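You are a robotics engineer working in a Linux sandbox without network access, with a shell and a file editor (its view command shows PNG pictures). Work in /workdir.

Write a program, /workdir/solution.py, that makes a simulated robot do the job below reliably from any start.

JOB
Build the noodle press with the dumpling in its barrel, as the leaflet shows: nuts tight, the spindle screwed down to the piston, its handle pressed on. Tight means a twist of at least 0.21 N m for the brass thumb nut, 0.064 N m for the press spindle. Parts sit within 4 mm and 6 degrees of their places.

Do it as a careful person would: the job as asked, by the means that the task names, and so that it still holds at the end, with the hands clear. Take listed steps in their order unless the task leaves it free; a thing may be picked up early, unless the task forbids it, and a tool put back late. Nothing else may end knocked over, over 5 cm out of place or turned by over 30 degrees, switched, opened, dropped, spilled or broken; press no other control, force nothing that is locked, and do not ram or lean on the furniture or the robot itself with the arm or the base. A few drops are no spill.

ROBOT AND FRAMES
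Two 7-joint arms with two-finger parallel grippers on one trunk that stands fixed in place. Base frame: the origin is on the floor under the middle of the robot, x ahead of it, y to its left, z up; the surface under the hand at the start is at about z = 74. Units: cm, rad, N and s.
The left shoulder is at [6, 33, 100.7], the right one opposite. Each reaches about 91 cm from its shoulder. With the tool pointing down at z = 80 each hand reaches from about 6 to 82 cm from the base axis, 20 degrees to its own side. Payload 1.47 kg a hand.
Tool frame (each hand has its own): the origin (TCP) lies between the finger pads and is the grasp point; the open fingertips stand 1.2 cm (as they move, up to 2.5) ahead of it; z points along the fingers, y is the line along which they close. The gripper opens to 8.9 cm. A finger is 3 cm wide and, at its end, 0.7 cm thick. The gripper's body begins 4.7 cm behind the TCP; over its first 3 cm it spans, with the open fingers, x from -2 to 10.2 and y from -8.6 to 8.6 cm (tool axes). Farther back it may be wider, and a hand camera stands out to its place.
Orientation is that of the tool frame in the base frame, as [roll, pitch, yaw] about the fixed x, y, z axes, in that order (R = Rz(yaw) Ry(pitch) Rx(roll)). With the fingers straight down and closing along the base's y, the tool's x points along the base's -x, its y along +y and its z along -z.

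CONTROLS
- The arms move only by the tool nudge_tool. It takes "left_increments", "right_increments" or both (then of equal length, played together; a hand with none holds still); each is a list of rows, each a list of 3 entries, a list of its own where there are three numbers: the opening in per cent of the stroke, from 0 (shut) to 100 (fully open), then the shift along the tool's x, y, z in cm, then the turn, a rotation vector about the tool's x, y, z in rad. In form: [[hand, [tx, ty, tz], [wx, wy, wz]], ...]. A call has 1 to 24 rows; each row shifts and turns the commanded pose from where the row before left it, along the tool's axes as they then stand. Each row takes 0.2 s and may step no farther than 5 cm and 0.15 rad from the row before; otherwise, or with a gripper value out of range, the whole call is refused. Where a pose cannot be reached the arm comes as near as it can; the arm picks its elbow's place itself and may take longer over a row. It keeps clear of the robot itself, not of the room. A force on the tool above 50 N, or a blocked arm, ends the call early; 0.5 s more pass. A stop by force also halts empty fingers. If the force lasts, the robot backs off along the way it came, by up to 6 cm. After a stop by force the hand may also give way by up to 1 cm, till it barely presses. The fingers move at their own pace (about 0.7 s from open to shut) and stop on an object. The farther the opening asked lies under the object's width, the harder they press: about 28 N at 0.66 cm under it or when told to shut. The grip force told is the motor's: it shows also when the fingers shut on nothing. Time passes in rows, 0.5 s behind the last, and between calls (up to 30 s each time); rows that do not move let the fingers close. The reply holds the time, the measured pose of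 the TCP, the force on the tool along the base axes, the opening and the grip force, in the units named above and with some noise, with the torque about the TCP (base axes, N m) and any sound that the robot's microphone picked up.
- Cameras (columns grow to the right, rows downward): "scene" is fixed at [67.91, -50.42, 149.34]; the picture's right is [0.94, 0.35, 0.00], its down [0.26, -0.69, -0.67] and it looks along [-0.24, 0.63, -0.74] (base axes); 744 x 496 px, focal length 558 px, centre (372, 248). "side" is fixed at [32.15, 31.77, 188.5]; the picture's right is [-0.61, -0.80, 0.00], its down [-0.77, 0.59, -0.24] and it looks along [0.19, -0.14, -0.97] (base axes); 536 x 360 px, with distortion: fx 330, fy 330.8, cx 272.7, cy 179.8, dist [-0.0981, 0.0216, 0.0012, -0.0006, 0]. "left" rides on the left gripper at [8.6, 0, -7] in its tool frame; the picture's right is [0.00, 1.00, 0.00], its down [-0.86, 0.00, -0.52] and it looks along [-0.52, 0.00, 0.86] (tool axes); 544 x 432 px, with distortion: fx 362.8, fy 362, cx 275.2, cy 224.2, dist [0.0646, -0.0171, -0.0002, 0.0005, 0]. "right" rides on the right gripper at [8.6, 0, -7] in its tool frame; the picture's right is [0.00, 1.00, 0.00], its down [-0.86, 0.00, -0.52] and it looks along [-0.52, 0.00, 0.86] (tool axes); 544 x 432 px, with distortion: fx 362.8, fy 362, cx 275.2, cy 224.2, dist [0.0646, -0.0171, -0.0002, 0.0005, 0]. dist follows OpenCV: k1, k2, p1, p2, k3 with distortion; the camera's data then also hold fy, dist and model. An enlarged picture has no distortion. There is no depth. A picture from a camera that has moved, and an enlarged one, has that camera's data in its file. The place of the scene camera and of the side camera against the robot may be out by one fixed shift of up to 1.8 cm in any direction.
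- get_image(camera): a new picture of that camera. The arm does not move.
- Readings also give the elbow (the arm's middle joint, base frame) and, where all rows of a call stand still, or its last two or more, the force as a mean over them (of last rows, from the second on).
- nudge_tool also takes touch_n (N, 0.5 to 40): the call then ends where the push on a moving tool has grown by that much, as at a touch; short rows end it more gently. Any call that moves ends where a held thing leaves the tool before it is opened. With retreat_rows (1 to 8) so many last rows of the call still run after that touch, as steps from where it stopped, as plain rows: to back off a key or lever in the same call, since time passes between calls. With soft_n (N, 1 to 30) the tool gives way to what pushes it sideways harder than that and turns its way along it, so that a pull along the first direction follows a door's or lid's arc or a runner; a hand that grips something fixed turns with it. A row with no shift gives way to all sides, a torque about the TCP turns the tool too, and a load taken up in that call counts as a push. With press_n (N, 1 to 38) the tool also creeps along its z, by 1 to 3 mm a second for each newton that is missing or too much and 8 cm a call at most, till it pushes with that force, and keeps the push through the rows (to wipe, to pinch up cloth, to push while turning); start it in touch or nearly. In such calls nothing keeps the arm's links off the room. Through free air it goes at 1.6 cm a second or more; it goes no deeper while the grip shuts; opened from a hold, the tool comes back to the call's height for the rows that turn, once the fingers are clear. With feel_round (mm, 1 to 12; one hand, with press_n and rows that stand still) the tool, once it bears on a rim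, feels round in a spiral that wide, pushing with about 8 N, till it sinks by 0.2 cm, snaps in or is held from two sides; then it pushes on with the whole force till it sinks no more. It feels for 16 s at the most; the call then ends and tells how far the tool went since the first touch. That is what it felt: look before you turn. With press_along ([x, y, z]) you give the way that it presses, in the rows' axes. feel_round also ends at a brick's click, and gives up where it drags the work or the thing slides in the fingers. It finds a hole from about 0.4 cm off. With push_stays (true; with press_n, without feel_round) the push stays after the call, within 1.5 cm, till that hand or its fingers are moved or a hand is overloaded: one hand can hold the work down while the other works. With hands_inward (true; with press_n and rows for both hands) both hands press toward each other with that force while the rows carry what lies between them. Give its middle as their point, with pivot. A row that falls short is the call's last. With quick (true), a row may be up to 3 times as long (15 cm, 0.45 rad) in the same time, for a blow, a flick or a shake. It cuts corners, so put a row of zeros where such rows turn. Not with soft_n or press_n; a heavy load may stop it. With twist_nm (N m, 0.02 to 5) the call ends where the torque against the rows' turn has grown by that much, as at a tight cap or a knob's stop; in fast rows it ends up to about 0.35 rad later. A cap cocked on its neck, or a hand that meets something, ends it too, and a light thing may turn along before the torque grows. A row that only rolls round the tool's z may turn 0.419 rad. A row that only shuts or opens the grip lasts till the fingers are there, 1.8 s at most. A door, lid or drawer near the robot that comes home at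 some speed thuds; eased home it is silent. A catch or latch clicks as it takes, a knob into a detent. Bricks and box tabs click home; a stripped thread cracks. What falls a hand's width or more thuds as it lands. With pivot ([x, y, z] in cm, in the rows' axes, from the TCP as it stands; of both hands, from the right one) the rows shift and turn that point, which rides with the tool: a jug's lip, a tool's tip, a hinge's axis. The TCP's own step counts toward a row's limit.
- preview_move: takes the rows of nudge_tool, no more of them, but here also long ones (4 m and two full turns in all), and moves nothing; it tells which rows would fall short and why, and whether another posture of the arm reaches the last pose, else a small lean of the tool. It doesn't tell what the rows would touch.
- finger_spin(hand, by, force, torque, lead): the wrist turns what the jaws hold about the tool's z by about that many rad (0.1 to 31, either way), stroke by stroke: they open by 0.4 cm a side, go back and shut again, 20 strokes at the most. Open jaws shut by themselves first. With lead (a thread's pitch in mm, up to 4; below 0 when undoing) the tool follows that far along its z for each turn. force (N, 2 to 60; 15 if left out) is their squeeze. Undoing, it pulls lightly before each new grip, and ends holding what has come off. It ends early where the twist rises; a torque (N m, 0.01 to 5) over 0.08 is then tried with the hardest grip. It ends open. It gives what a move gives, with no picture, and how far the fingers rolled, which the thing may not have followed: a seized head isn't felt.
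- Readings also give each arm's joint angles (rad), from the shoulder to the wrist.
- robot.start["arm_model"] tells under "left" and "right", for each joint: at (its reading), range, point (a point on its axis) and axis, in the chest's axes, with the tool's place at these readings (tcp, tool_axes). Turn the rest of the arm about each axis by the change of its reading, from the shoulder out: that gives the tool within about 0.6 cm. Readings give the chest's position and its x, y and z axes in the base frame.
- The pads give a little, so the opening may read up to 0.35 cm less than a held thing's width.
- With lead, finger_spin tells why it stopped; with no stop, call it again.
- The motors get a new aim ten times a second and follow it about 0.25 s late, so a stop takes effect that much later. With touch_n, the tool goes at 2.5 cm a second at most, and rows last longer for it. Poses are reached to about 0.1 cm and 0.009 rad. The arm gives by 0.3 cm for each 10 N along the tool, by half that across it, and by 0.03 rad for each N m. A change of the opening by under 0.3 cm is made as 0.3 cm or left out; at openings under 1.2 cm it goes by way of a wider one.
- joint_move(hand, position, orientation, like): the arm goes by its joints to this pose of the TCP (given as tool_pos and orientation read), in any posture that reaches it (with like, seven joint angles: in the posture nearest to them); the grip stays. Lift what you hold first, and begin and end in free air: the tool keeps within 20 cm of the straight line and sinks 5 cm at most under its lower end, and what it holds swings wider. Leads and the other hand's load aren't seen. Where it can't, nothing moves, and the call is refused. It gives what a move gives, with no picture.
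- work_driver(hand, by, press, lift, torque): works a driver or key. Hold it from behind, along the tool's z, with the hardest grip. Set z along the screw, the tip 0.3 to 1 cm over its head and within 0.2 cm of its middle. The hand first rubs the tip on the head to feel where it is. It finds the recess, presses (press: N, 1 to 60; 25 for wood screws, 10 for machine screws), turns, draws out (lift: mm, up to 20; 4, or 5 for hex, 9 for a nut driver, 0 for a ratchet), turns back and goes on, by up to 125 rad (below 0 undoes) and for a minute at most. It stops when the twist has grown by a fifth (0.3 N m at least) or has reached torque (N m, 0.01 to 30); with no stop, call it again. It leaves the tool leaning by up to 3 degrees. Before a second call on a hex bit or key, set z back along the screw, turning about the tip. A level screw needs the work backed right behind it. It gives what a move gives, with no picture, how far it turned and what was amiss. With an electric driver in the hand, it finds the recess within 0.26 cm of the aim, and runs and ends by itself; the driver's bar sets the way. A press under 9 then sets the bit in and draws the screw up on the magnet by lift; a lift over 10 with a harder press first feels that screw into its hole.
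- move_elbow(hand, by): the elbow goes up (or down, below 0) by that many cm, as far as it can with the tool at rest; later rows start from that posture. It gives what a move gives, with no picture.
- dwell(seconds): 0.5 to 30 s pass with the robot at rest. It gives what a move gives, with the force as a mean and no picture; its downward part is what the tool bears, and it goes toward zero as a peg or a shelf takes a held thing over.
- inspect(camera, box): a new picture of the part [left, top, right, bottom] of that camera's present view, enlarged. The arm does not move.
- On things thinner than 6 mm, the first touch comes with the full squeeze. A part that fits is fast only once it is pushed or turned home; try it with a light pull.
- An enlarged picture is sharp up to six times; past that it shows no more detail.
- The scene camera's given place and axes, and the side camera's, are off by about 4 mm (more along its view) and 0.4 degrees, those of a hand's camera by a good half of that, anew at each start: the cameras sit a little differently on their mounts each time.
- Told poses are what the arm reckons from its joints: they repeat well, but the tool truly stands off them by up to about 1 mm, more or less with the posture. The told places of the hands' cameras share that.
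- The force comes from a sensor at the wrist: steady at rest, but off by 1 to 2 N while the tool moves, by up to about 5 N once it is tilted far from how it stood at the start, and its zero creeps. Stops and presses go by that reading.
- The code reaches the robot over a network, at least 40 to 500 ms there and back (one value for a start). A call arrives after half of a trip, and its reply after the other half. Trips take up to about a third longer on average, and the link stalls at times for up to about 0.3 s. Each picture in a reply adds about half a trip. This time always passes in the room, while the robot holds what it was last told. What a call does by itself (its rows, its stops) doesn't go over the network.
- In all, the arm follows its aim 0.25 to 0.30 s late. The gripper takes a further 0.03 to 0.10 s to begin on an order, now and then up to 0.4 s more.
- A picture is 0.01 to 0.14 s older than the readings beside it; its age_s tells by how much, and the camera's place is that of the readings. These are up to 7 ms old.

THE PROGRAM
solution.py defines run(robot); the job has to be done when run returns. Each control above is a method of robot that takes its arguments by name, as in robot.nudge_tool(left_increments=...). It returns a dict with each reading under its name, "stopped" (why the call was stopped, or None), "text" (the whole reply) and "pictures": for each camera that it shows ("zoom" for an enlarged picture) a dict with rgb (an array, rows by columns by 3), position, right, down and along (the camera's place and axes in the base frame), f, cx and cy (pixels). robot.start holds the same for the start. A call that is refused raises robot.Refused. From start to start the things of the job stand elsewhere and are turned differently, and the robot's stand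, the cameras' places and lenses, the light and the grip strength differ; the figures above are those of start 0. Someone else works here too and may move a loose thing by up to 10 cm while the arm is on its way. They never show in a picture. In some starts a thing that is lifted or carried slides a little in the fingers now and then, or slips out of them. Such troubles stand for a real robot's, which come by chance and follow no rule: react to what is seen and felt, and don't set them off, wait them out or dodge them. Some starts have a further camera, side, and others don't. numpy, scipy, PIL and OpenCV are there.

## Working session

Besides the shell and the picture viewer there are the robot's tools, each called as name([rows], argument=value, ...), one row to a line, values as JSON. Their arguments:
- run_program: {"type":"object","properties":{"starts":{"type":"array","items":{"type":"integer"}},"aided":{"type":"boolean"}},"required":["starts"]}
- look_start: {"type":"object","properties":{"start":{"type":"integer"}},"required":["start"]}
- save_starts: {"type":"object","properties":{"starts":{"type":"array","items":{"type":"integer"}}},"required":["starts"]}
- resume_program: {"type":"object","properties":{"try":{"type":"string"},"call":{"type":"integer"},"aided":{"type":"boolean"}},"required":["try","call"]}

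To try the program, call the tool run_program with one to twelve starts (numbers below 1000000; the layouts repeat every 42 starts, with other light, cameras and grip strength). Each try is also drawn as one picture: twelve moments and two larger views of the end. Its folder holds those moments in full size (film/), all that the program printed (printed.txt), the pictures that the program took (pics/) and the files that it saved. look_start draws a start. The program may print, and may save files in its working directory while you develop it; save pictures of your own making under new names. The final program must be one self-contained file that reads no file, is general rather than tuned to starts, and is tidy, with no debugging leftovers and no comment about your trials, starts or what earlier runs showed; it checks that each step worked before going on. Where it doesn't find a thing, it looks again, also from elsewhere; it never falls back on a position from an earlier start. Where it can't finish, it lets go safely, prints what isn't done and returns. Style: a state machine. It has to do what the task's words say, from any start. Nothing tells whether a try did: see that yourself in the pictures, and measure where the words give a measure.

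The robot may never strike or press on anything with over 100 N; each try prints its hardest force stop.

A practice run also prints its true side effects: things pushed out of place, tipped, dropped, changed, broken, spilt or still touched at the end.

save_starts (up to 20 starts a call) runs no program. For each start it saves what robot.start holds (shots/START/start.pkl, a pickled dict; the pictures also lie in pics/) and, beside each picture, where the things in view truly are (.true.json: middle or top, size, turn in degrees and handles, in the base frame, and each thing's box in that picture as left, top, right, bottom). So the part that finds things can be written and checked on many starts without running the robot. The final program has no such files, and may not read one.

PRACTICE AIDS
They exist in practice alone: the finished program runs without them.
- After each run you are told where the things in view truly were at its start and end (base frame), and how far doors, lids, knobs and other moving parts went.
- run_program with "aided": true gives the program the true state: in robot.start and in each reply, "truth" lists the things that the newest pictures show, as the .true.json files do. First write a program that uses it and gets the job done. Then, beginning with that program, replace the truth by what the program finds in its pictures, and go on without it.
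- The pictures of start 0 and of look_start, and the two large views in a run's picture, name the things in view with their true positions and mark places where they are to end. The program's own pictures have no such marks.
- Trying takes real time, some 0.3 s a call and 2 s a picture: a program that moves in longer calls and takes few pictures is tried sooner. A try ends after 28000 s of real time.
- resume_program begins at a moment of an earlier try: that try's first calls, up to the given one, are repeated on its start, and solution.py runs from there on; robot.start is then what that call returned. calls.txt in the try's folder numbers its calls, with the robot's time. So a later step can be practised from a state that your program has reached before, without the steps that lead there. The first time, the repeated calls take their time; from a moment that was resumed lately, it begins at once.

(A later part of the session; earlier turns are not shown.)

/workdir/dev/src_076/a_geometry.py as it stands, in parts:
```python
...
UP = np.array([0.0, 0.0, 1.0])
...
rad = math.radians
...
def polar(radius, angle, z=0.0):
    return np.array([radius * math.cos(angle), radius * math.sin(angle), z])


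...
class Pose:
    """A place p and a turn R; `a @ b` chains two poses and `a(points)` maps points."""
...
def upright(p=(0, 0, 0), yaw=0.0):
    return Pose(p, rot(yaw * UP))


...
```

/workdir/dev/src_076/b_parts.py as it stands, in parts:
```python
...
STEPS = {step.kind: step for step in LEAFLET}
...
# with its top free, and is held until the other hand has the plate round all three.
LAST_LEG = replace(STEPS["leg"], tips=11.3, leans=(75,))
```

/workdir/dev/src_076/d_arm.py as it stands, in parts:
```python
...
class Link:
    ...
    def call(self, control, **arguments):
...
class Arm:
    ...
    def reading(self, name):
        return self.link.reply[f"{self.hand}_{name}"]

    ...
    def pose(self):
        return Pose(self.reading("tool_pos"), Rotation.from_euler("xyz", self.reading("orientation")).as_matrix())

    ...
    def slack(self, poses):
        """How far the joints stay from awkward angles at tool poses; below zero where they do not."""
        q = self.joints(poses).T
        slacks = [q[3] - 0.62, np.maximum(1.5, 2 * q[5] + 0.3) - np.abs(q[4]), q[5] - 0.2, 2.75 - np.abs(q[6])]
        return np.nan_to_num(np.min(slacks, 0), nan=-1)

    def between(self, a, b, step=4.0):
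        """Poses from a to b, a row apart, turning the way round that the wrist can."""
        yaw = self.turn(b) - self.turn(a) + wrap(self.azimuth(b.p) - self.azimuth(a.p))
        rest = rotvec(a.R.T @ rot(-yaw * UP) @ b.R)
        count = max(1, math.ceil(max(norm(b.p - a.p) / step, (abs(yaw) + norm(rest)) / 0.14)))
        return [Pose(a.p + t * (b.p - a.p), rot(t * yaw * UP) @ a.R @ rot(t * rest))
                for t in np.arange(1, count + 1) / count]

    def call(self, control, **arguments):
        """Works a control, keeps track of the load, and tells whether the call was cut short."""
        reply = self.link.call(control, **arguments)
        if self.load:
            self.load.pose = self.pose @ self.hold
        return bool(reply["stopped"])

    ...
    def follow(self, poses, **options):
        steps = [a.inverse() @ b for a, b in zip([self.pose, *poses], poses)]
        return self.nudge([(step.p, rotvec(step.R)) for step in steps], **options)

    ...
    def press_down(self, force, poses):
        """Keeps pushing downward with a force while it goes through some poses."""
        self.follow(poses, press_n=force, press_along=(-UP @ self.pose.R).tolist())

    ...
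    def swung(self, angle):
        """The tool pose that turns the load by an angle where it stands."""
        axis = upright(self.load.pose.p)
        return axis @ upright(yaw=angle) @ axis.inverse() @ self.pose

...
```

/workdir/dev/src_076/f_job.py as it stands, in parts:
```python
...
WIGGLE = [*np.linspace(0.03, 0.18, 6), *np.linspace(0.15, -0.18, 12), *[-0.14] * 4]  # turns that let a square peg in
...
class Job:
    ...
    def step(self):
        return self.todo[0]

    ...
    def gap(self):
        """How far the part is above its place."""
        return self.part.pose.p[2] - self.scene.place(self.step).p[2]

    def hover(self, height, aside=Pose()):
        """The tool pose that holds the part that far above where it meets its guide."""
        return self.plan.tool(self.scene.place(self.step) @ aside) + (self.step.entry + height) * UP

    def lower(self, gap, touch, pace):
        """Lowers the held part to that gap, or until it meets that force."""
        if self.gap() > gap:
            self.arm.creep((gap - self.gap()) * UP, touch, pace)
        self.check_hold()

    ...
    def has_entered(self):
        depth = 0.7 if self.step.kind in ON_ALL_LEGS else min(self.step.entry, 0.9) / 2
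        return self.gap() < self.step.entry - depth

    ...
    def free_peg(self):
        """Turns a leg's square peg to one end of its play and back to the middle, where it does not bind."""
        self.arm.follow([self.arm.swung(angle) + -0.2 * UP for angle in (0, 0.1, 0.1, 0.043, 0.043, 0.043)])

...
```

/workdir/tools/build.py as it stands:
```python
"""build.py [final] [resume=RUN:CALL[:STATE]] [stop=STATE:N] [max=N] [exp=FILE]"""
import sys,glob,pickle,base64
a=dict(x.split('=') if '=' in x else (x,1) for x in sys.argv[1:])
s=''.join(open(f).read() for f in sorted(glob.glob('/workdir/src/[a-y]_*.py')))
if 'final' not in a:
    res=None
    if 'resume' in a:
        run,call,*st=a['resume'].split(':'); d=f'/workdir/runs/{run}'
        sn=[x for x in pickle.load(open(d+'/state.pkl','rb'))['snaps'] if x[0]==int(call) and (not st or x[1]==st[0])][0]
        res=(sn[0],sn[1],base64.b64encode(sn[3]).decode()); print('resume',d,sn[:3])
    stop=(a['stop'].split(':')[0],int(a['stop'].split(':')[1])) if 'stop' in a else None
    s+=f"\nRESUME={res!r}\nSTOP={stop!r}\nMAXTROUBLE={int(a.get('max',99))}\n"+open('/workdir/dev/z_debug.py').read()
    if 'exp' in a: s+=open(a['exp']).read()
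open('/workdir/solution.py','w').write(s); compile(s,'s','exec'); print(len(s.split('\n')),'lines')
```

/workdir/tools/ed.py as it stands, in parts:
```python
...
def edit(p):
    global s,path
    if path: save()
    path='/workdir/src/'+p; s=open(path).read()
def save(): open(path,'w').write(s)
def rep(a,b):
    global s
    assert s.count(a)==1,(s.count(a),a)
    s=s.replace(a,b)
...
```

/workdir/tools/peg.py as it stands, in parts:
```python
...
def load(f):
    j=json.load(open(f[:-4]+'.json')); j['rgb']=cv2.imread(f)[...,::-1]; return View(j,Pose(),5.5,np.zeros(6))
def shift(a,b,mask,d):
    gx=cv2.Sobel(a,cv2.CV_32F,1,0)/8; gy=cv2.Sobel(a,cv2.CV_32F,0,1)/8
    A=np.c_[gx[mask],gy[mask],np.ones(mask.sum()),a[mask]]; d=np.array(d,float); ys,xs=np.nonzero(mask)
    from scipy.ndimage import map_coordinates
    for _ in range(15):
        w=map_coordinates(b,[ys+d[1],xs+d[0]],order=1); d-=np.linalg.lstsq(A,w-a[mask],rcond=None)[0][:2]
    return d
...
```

resume_program(try="076_start184", call=110, aided=true)

```text
start 184: the program ran to its end; ended at 309 s after 20 calls; force stops 0; side effects: press leg2 is still touched; picture: runs/080_start184/film.png
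truly, at the start (base frame, cm): cast iron press foot middle [59.1, 20.2, 75.6], turned -91.0 degrees; catch dish middle [50.7, 40.0, 75.2], turned -90.0 degrees; three-cornered plate middle [52.0, 60.5, 74.8], turned -90.0 degrees; three-armed yoke middle [67.5, 60.5, 75.4], turned -90.0 degrees; press leg middle [72.2, 1.5, 84.4], turned -90.0 degrees; brass sleeve middle [62.7, 1.5, 79.1], turned -90.0 degrees; press leg middle [72.2, -6.0, 84.4], turned -90.0 degrees; brass sleeve middle [62.7, -6.0, 79.1], turned -90.0 degrees; press leg middle [72.2, -13.5, 84.4], turned -90.0 degrees; brass sleeve middle [62.7, -13.5, 79.1], turned -90.0 degrees; holed die cup middle [61.7, 39.0, 75.6], turned -90.0 degrees; press barrel middle [62.7, -23.0, 77.5], turned -90.0 degrees; rice dumpling middle [48.7, -23.0, 76.1], turned -90.0 degrees; press piston middle [54.2, -13.5, 77.0], turned -90.0 degrees; brass thumb nut middle [47.2, 1.5, 75.1], turned -90.0 degrees; brass thumb nut middle [47.2, -6.0, 75.1], turned -90.0 degrees
truly, at the end (base frame, cm): cast iron press foot middle [59.1, 20.2, 75.6], turned -91.0 degrees; catch dish middle [59.0, 20.2, 76.2], turned -76.0 degrees; three-cornered plate middle [52.0, 60.5, 74.8], turned -90.0 degrees; three-armed yoke middle [67.5, 60.5, 75.4], turned -90.0 degrees; press leg middle [66.3, 20.0, 85.4], turned -92.0 degrees; brass sleeve middle [62.7, 1.5, 79.1], turned -90.0 degrees; press leg middle [55.6, 26.5, 85.4], turned 28.0 degrees; brass sleeve middle [62.7, -6.0, 79.1], turned -90.0 degrees; press leg middle [55.4, 14.1, 86.9], turned -40.0 degrees; brass sleeve middle [62.7, -13.5, 79.1], turned -90.0 degrees; holed die cup middle [61.7, 39.0, 75.6], turned -90.0 degrees; press barrel middle [62.7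, -23.0, 77.5], turned -90.0 degrees; rice dumpling middle [48.7, -23.0, 76.1], turned -90.0 degrees; press piston middle [54.2, -13.5, 77.0], turned -90.0 degrees; brass thumb nut middle [47.2, 1.5, 75.1], turned -90.0 degrees; brass thumb nut middle [47.2, -6.0, 75.1], turned -90.0 degrees
wiggled p [55.65 13.17 89.8 ] f [0.0, -0.1, 0.9] t [-0.35, -0.09, -0.01] gap 0.92 [([55.4, 14.1, 86.3], -32.0, 0, [76.4, 96.3])]
False
lowered p [55.86 13.24 90.4 ] f [-0.6, -0.4, 2.3] t [-0.31, -0.03, 0.02] gap 1.52 [([55.4, 14.1, 86.9], -18.0, 0, [77.0, 96.9])]
wiggled p [55.76 13.17 90.33] f [-2.0, 0.2, 4.4] t [-0.25, 0.13, -0.02] gap 1.45 [([55.4, 14.1, 86.9], -26.0, 0, [76.9, 96.8])]
False
lowered p [55.7  13.17 89.64] f [-1.2, -0.1, 1.2] t [-0.31, 0.06, 0.0] gap 0.76 [([55.4, 14.1, 86.2], -31.0, 0, [76.2, 96.1])]
False
lowered p [56.   13.3  90.57] f [-0.1, 0.1, 2.0] t [-0.24, -0.1, 0.02] gap 1.69 [([55.5, 14.1, 87.1], -15.0, 1, [77.2, 97.1])]
wiggled p [55.86 13.23 90.48] f [-1.1, 0.7, 3.0] t [-0.2, 0.02, 0.02] gap 1.60 [([55.4, 14.1, 87.0], -23.0, 1, [77.0, 96.9])]
False
lowered p [55.6  13.22 90.33] f [-0.8, 0.5, 0.9] t [-0.21, 0.02, -0.01] gap 1.45 [([55.4, 14.1, 86.9], -33.0, 1, [76.9, 96.8])]
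wiggled p [55.54 13.18 90.38] f [-2.2, -0.2, 2.5] t [-0.34, 0.22, 0.0] gap 1.50 [([55.4, 14.1, 86.9], -40.0, 1, [77.0, 96.9])]
```

```bash
cd /workdir && cat > dev/x18.py <<'E'

def _leg(job):
    r = job.link.call('get_image', camera='side')
    ts = [t for t in r['truth'] if t['name'] == 'press leg' and abs(t['centre'][1] - 14) < 4]
    if not ts:
        r = job.link.call('get_image', camera='scene')
        ts = [t for t in r['truth'] if t['name'] == 'press leg' and abs(t['centre'][1] - 14) < 4]
    return ts[0]
def experiment(job):
    arm = job.arm
    arm.load.pose = arm.pose @ arm.hold
    rng = np.random.default_rng(1)
    def up(aside):
        over = job.hover(1.1, aside)
        lifted = arm.pose + (over.p[2] - arm.pose.p[2]) * UP
        arm.follow([*arm.between(arm.pose, lifted, 0.8), *arm.between(lifted, over), job.hover(0.5, aside)])
    for k in range(16):
        push, err = (2.5, 4.0)[k % 2], (5, -5, 7, -7)[k // 2 % 4]
        if k % 2 == 0: shift = polar(0.1, rng.uniform(0, 6.28))
        up(Pose())
        t = _leg(job)
        up(Pose(shift) @ upright(yaw=rad(-31 + err - t['yaw'])))
        job.lower(max(job.step.entry - 0.9, 0) - 0.1, 5, 0.1)
        g0 = job.gap()
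        if not job.has_entered():
            poses = [arm.swung(angle) for angle in WIGGLE]
            arm.press_down(push + 2.1, list(itertools.compress(poses, arm.slack(poses) > -0.1)))
        print(f"push {push} err {err} shift {shift[:2]} held {t['centre']} {t['yaw']} tilt {t['tilt']} gap {g0:.2f} -> {job.gap():.2f} f {arm.reading('ft_force')}", 'IN' if job.has_entered() else '--', flush=True)
        if job.has_entered(): job.free_peg()
E
export PYTHONPATH=tools:$PYTHONPATH && python3 tools/build.py resume=077_start184:108:SEAT exp=dev/x18.py
```

```text
resume /workdir/runs/077_start184 (108, 'SEAT', 'leg')
2077 lines
```

resume_program(try="076_start184", call=110, aided=true)

```text
start 184: the program ran to its end; ended at 480 s after 91 calls; force stops 0; side effects: press leg2 is still touched; picture: runs/081_start184/film.png
truly, at the start (base frame, cm): cast iron press foot middle [59.1, 20.2, 75.6], turned -91.0 degrees; catch dish middle [50.7, 40.0, 75.2], turned -90.0 degrees; three-cornered plate middle [52.0, 60.5, 74.8], turned -90.0 degrees; three-armed yoke middle [67.5, 60.5, 75.4], turned -90.0 degrees; press leg middle [72.2, 1.5, 84.4], turned -90.0 degrees; brass sleeve middle [62.7, 1.5, 79.1], turned -90.0 degrees; press leg middle [72.2, -6.0, 84.4], turned -90.0 degrees; brass sleeve middle [62.7, -6.0, 79.1], turned -90.0 degrees; press leg middle [72.2, -13.5, 84.4], turned -90.0 degrees; brass sleeve middle [62.7, -13.5, 79.1], turned -90.0 degrees; holed die cup middle [61.7, 39.0, 75.6], turned -90.0 degrees; press barrel middle [62.7, -23.0, 77.5], turned -90.0 degrees; rice dumpling middle [48.7, -23.0, 76.1], turned -90.0 degrees; press piston middle [54.2, -13.5, 77.0], turned -90.0 degrees; brass thumb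 nut middle [47.2, 1.5, 75.1], turned -90.0 degrees; brass thumb nut middle [47.2, -6.0, 75.1], turned -90.0 degrees
truly, at the end (base frame, cm): cast iron press foot middle [59.1, 20.2, 75.6], turned -91.0 degrees; catch dish middle [59.0, 20.2, 76.2], turned -76.0 degrees; three-cornered plate middle [52.0, 60.5, 74.8], turned -90.0 degrees; three-armed yoke middle [67.5, 60.5, 75.4], turned -90.0 degrees; press leg middle [66.3, 20.0, 85.4], turned -92.0 degrees; press leg middle [55.6, 26.5, 85.4], turned 28.0 degrees; brass sleeve middle [62.7, -6.0, 79.1], turned -90.0 degrees; press leg middle [55.5, 14.0, 86.4], turned -32.0 degrees; brass sleeve middle [62.7, -13.5, 79.1], turned -90.0 degrees; holed die cup middle [61.7, 39.0, 75.6], turned -90.0 degrees; press barrel middle [62.7, -23.0, 77.5], turned -90.0 degrees; rice dumpling middle [48.7, -23.0, 76.1], turned -90.0 degrees; press piston middle [54.2, -13.5, 77.0], turned -90.0 degrees; brass thumb nut middle [47.2, 1.5, 75.1], turned -90.0 degrees; brass thumb nut middle [47.2, -6.0, 75.1], turned -90.0 degrees; brass thumb nut middle [47.2, -13.5, 75.1], turned -90.0 degrees
push 2.5 err 5 shift [-0.1  -0.01] held [55.3, 14.2, 87.7] -27.0 tilt 0 gap 1.73 -> 1.46 f [-1.6, -1.9, 2.8] --
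push 4.0 err 5 shift [-0.1  -0.01] held [55.5, 14.1, 87.5] -28.0 tilt 0 gap 1.46 -> 0.70 f [0.0, -0.1, 0.5] IN
push 2.5 err -5 shift [ 0.1  -0.03] held [55.5, 14.1, 87.7] -29.0 tilt 1 gap 1.44 -> 0.81 f [0.2, 0.2, 1.0] IN
push 4.0 err -5 shift [ 0.1  -0.03] held [55.4, 14.1, 87.6] -19.0 tilt 0 gap 1.45 -> 0.42 f [-0.1, -0.4, 1.3] IN
push 2.5 err 7 shift [0.06 0.08] held [55.5, 14.0, 87.6] -10.0 tilt 0 gap 1.47 -> 1.09 f [-0.8, 0.0, 1.5] IN
push 4.0 err 7 shift [0.06 0.08] held [55.5, 14.0, 87.7] -13.0 tilt 0 gap 1.44 -> 0.82 f [-0.2, -0.5, 1.3] IN
push 2.5 err -7 shift [ 0.09 -0.03] held [55.6, 13.9, 87.7] -16.0 tilt 0 gap 1.46 -> 0.79 f [0.0, -0.5, 1.3] IN
push 4.0 err -7 shift [ 0.09 -0.03] held [55.5, 13.9, 87.7] -5.0 tilt 0 gap 1.44 -> 0.55 f [0.1, -0.7, 1.3] IN
push 2.5 err 5 shift [-0.04  0.09] held [55.4, 14.0, 87.5] 6.0 tilt 1 gap 1.43 -> 1.30 f [-1.6, -2.3, 2.0] --
push 4.0 err 5 shift [-0.04  0.09] held [55.5, 14.1, 87.6] 8.0 tilt 1 gap 1.54 -> 1.16 f [-2.0, -0.6, 0.7] IN
push 2.5 err -5 shift [-0.09  0.05] held [55.6, 13.8, 87.7] 7.0 tilt 1 gap 1.43 -> 1.24 f [-1.3, -0.2, 1.2] IN
push 4.0 err -5 shift [-0.09  0.05] held [55.5, 13.9, 87.7] 6.0 tilt 0 gap 1.43 -> 0.69 f [-2.3, -1.5, 0.4] IN
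push 2.5 err 7 shift [ 0.05 -0.09] held [55.6, 13.9, 87.6] 7.0 tilt 1 gap 1.71 -> 1.73 f [-0.3, -0.5, 3.4] --
push 4.0 err 7 shift [ 0.05 -0.09] held [55.5, 13.9, 87.6] 7.0 tilt 1 gap 1.70 -> 1.55 f [0.6, 0.6, 3.8] --
push 2.5 err -7 shift [-0.08  0.05] held [55.5, 13.9, 87.5] 7.0 tilt 1 gap 1.45 -> 1.46 f [-1.2, 0.2, 2.8] --
push 4.0 err -7 shift [-0.08  0.05] held [55.5, 13.9, 87.7] 8.0 tilt 1 gap 1.44 -> 1.11 f [-0.7, -0.5, 1.7] IN
```

```bash
cd /workdir && diff -r src dev/src_076 && echo "src unchanged" ; cat tools/ed.py; grep -n "feel_way\|press_down" src/*.py
```

```text
src unchanged
s=path=None
def edit(p):
    global s,path
    if path: save()
    path='/workdir/src/'+p; s=open(path).read()
def save(): open(path,'w').write(s)
def rep(a,b):
    global s
    assert s.count(a)==1,(s.count(a),a)
    s=s.replace(a,b)
def between(a,b,new):
    global s
    assert s.count(a)==1,(s.count(a),a)
    i=s.index(a); j=s.index(b,i); s=s[:i]+new+s[j:]
src/d_arm.py:142:    def press_down(self, force, poses):
src/f_job.py:320:    def feel_way(self, asides):
src/f_job.py:332:                    arm.press_down(2.5, list(itertools.compress(poses, arm.slack(poses) > -0.1)))
src/f_job.py:345:        if not self.feel_way(asides):
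src/f_job.py:528:                    arm.press_down(force, [arm.pose] * 12)
```

```bash
cd /workdir && export PYTHONPATH=tools:$PYTHONPATH && python3 - <<'E'
from ed import *
import ed
edit('f_job.py')
rep('''    def feel_way(self, asides):
''','''    def wiggle(self, idle):
        """Turns a leg to and fro on its socket under a light push, so that its square peg drops in."""
        arm, push = self.arm, 4 if self.step is LAST_LEG else 2.5
        offset = idle[2] + LEG_WEIGHT   # the force reading is off when the hand is tilted
        poses = [arm.swung(angle) for angle in WIGGLE]
        arm.press_down(min(max(push + offset, 1), 9), list(itertools.compress(poses, arm.slack(poses) > -0.1)))

    def feel_way(self, asides, idle):
''')
rep('''                    poses = [arm.swung(angle) for angle in WIGGLE]
                    arm.press_down(2.5, list(itertools.compress(poses, arm.slack(poses) > -0.1)))
''','''                    self.wiggle(idle)
''')
rep("if not self.feel_way(asides):","if not self.feel_way(asides, idle):")
edit('b_parts.py')
rep('''LAST_LEG = replace(STEPS["leg"], tips=11.3, leans=(75,))
''','''LAST_LEG = replace(STEPS["leg"], tips=11.3, leans=(75,))
LEG_WEIGHT = 1.7
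''')
save()
E
diff -r src dev/src_076; python3 tools/build.py resume=077_start184:108:SEAT stop=CHOOSE:13 max=1
```

```text
diff -r src/b_parts.py dev/src_076/b_parts.py
170d169
< LEG_WEIGHT = 1.7
diff -r src/f_job.py dev/src_076/f_job.py
320,327c320
<     def wiggle(self, idle):
<         """Turns a leg to and fro on its socket under a light push, so that its square peg drops in."""
<         arm, push = self.arm, 4 if self.step is LAST_LEG else 2.5
<         offset = idle[2] + LEG_WEIGHT   # the force reading is off when the hand is tilted
<         poses = [arm.swung(angle) for angle in WIGGLE]
<         arm.press_down(min(max(push + offset, 1), 9), list(itertools.compress(poses, arm.slack(poses) > -0.1)))
< 
<     def feel_way(self, asides, idle):
---
>     def feel_way(self, asides):
338c331,332
<                     self.wiggle(idle)
---
>                     poses = [arm.swung(angle) for angle in WIGGLE]
>                     arm.press_down(2.5, list(itertools.compress(poses, arm.slack(poses) > -0.1)))
351c345
<         if not self.feel_way(asides, idle):
---
>         if not self.feel_way(asides):
resume /workdir/runs/077_start184 (108, 'SEAT', 'leg')
2055 lines
```

resume_program(try="076_start184", call=108, aided=true)

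```text
start 184: the program ran to its end; ended at 340 s after 32 calls; force stops 0; side effects: none; picture: runs/082_start184/film.png
truly, at the start (base frame, cm): cast iron press foot middle [59.1, 20.2, 75.6], turned -91.0 degrees; catch dish middle [50.7, 40.0, 75.2], turned -90.0 degrees; three-cornered plate middle [52.0, 60.5, 74.8], turned -90.0 degrees; three-armed yoke middle [67.5, 60.5, 75.4], turned -90.0 degrees; press leg middle [72.2, 1.5, 84.4], turned -90.0 degrees; brass sleeve middle [62.7, 1.5, 79.1], turned -90.0 degrees; press leg middle [72.2, -6.0, 84.4], turned -90.0 degrees; brass sleeve middle [62.7, -6.0, 79.1], turned -90.0 degrees; press leg middle [72.2, -13.5, 84.4], turned -90.0 degrees; brass sleeve middle [62.7, -13.5, 79.1], turned -90.0 degrees; holed die cup middle [61.7, 39.0, 75.6], turned -90.0 degrees; press barrel middle [62.7, -23.0, 77.5], turned -90.0 degrees; rice dumpling middle [48.7, -23.0, 76.1], turned -90.0 degrees; press piston middle [54.2, -13.5, 77.0], turned -90.0 degrees; brass thumb nut middle [47.2, 1.5, 75.1], turned -90.0 degrees; brass thumb nut middle [47.2, -6.0, 75.1], turned -90.0 degrees
truly, at the end (base frame, cm): cast iron press foot middle [59.1, 20.2, 75.6], turned -91.0 degrees; catch dish middle [59.0, 20.2, 76.2], turned -76.0 degrees; three-cornered plate middle [60.9, 20.2, 83.6], turned -91.0 degrees; three-armed yoke middle [67.5, 60.5, 75.4], turned -90.0 degrees; press leg middle [66.3, 20.0, 85.4], turned -92.0 degrees; brass sleeve middle [62.7, 1.5, 79.1], turned -90.0 degrees; press leg middle [55.6, 26.5, 85.4], turned 28.0 degrees; brass sleeve middle [62.7, -6.0, 79.1], turned -90.0 degrees; press leg middle [55.4, 14.0, 85.4], turned -32.0 degrees; brass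 sleeve middle [62.7, -13.5, 79.1], turned -90.0 degrees; holed die cup middle [61.7, 39.0, 75.6], turned -90.0 degrees; press barrel middle [62.7, -23.0, 77.5], turned -90.0 degrees; rice dumpling middle [48.7, -23.0, 76.1], turned -90.0 degrees; press piston middle [54.2, -13.5, 77.0], turned -90.0 degrees; brass thumb nut middle [47.2, 1.5, 75.1], turned -90.0 degrees; brass thumb nut middle [47.2, -6.0, 75.1], turned -90.0 degrees
  long seat leg (call 115)
  long seat plate (call 135)
The noodle press is built.
clock 340.2 calls 140 left to do 13
```

```bash
cd /workdir && python3 tools/build.py final && cp solution.py dev/final_083.py && rm -rf dev/src_083 && cp -r src dev/src_083 && diff solution.py dev/final_076.py | wc -l && grep -n "truth\|open(\|pickle\|_log\|RESUME" solution.py; awk 'length>120' solution.py | wc -l
```

```text
1951 lines
22
0
```

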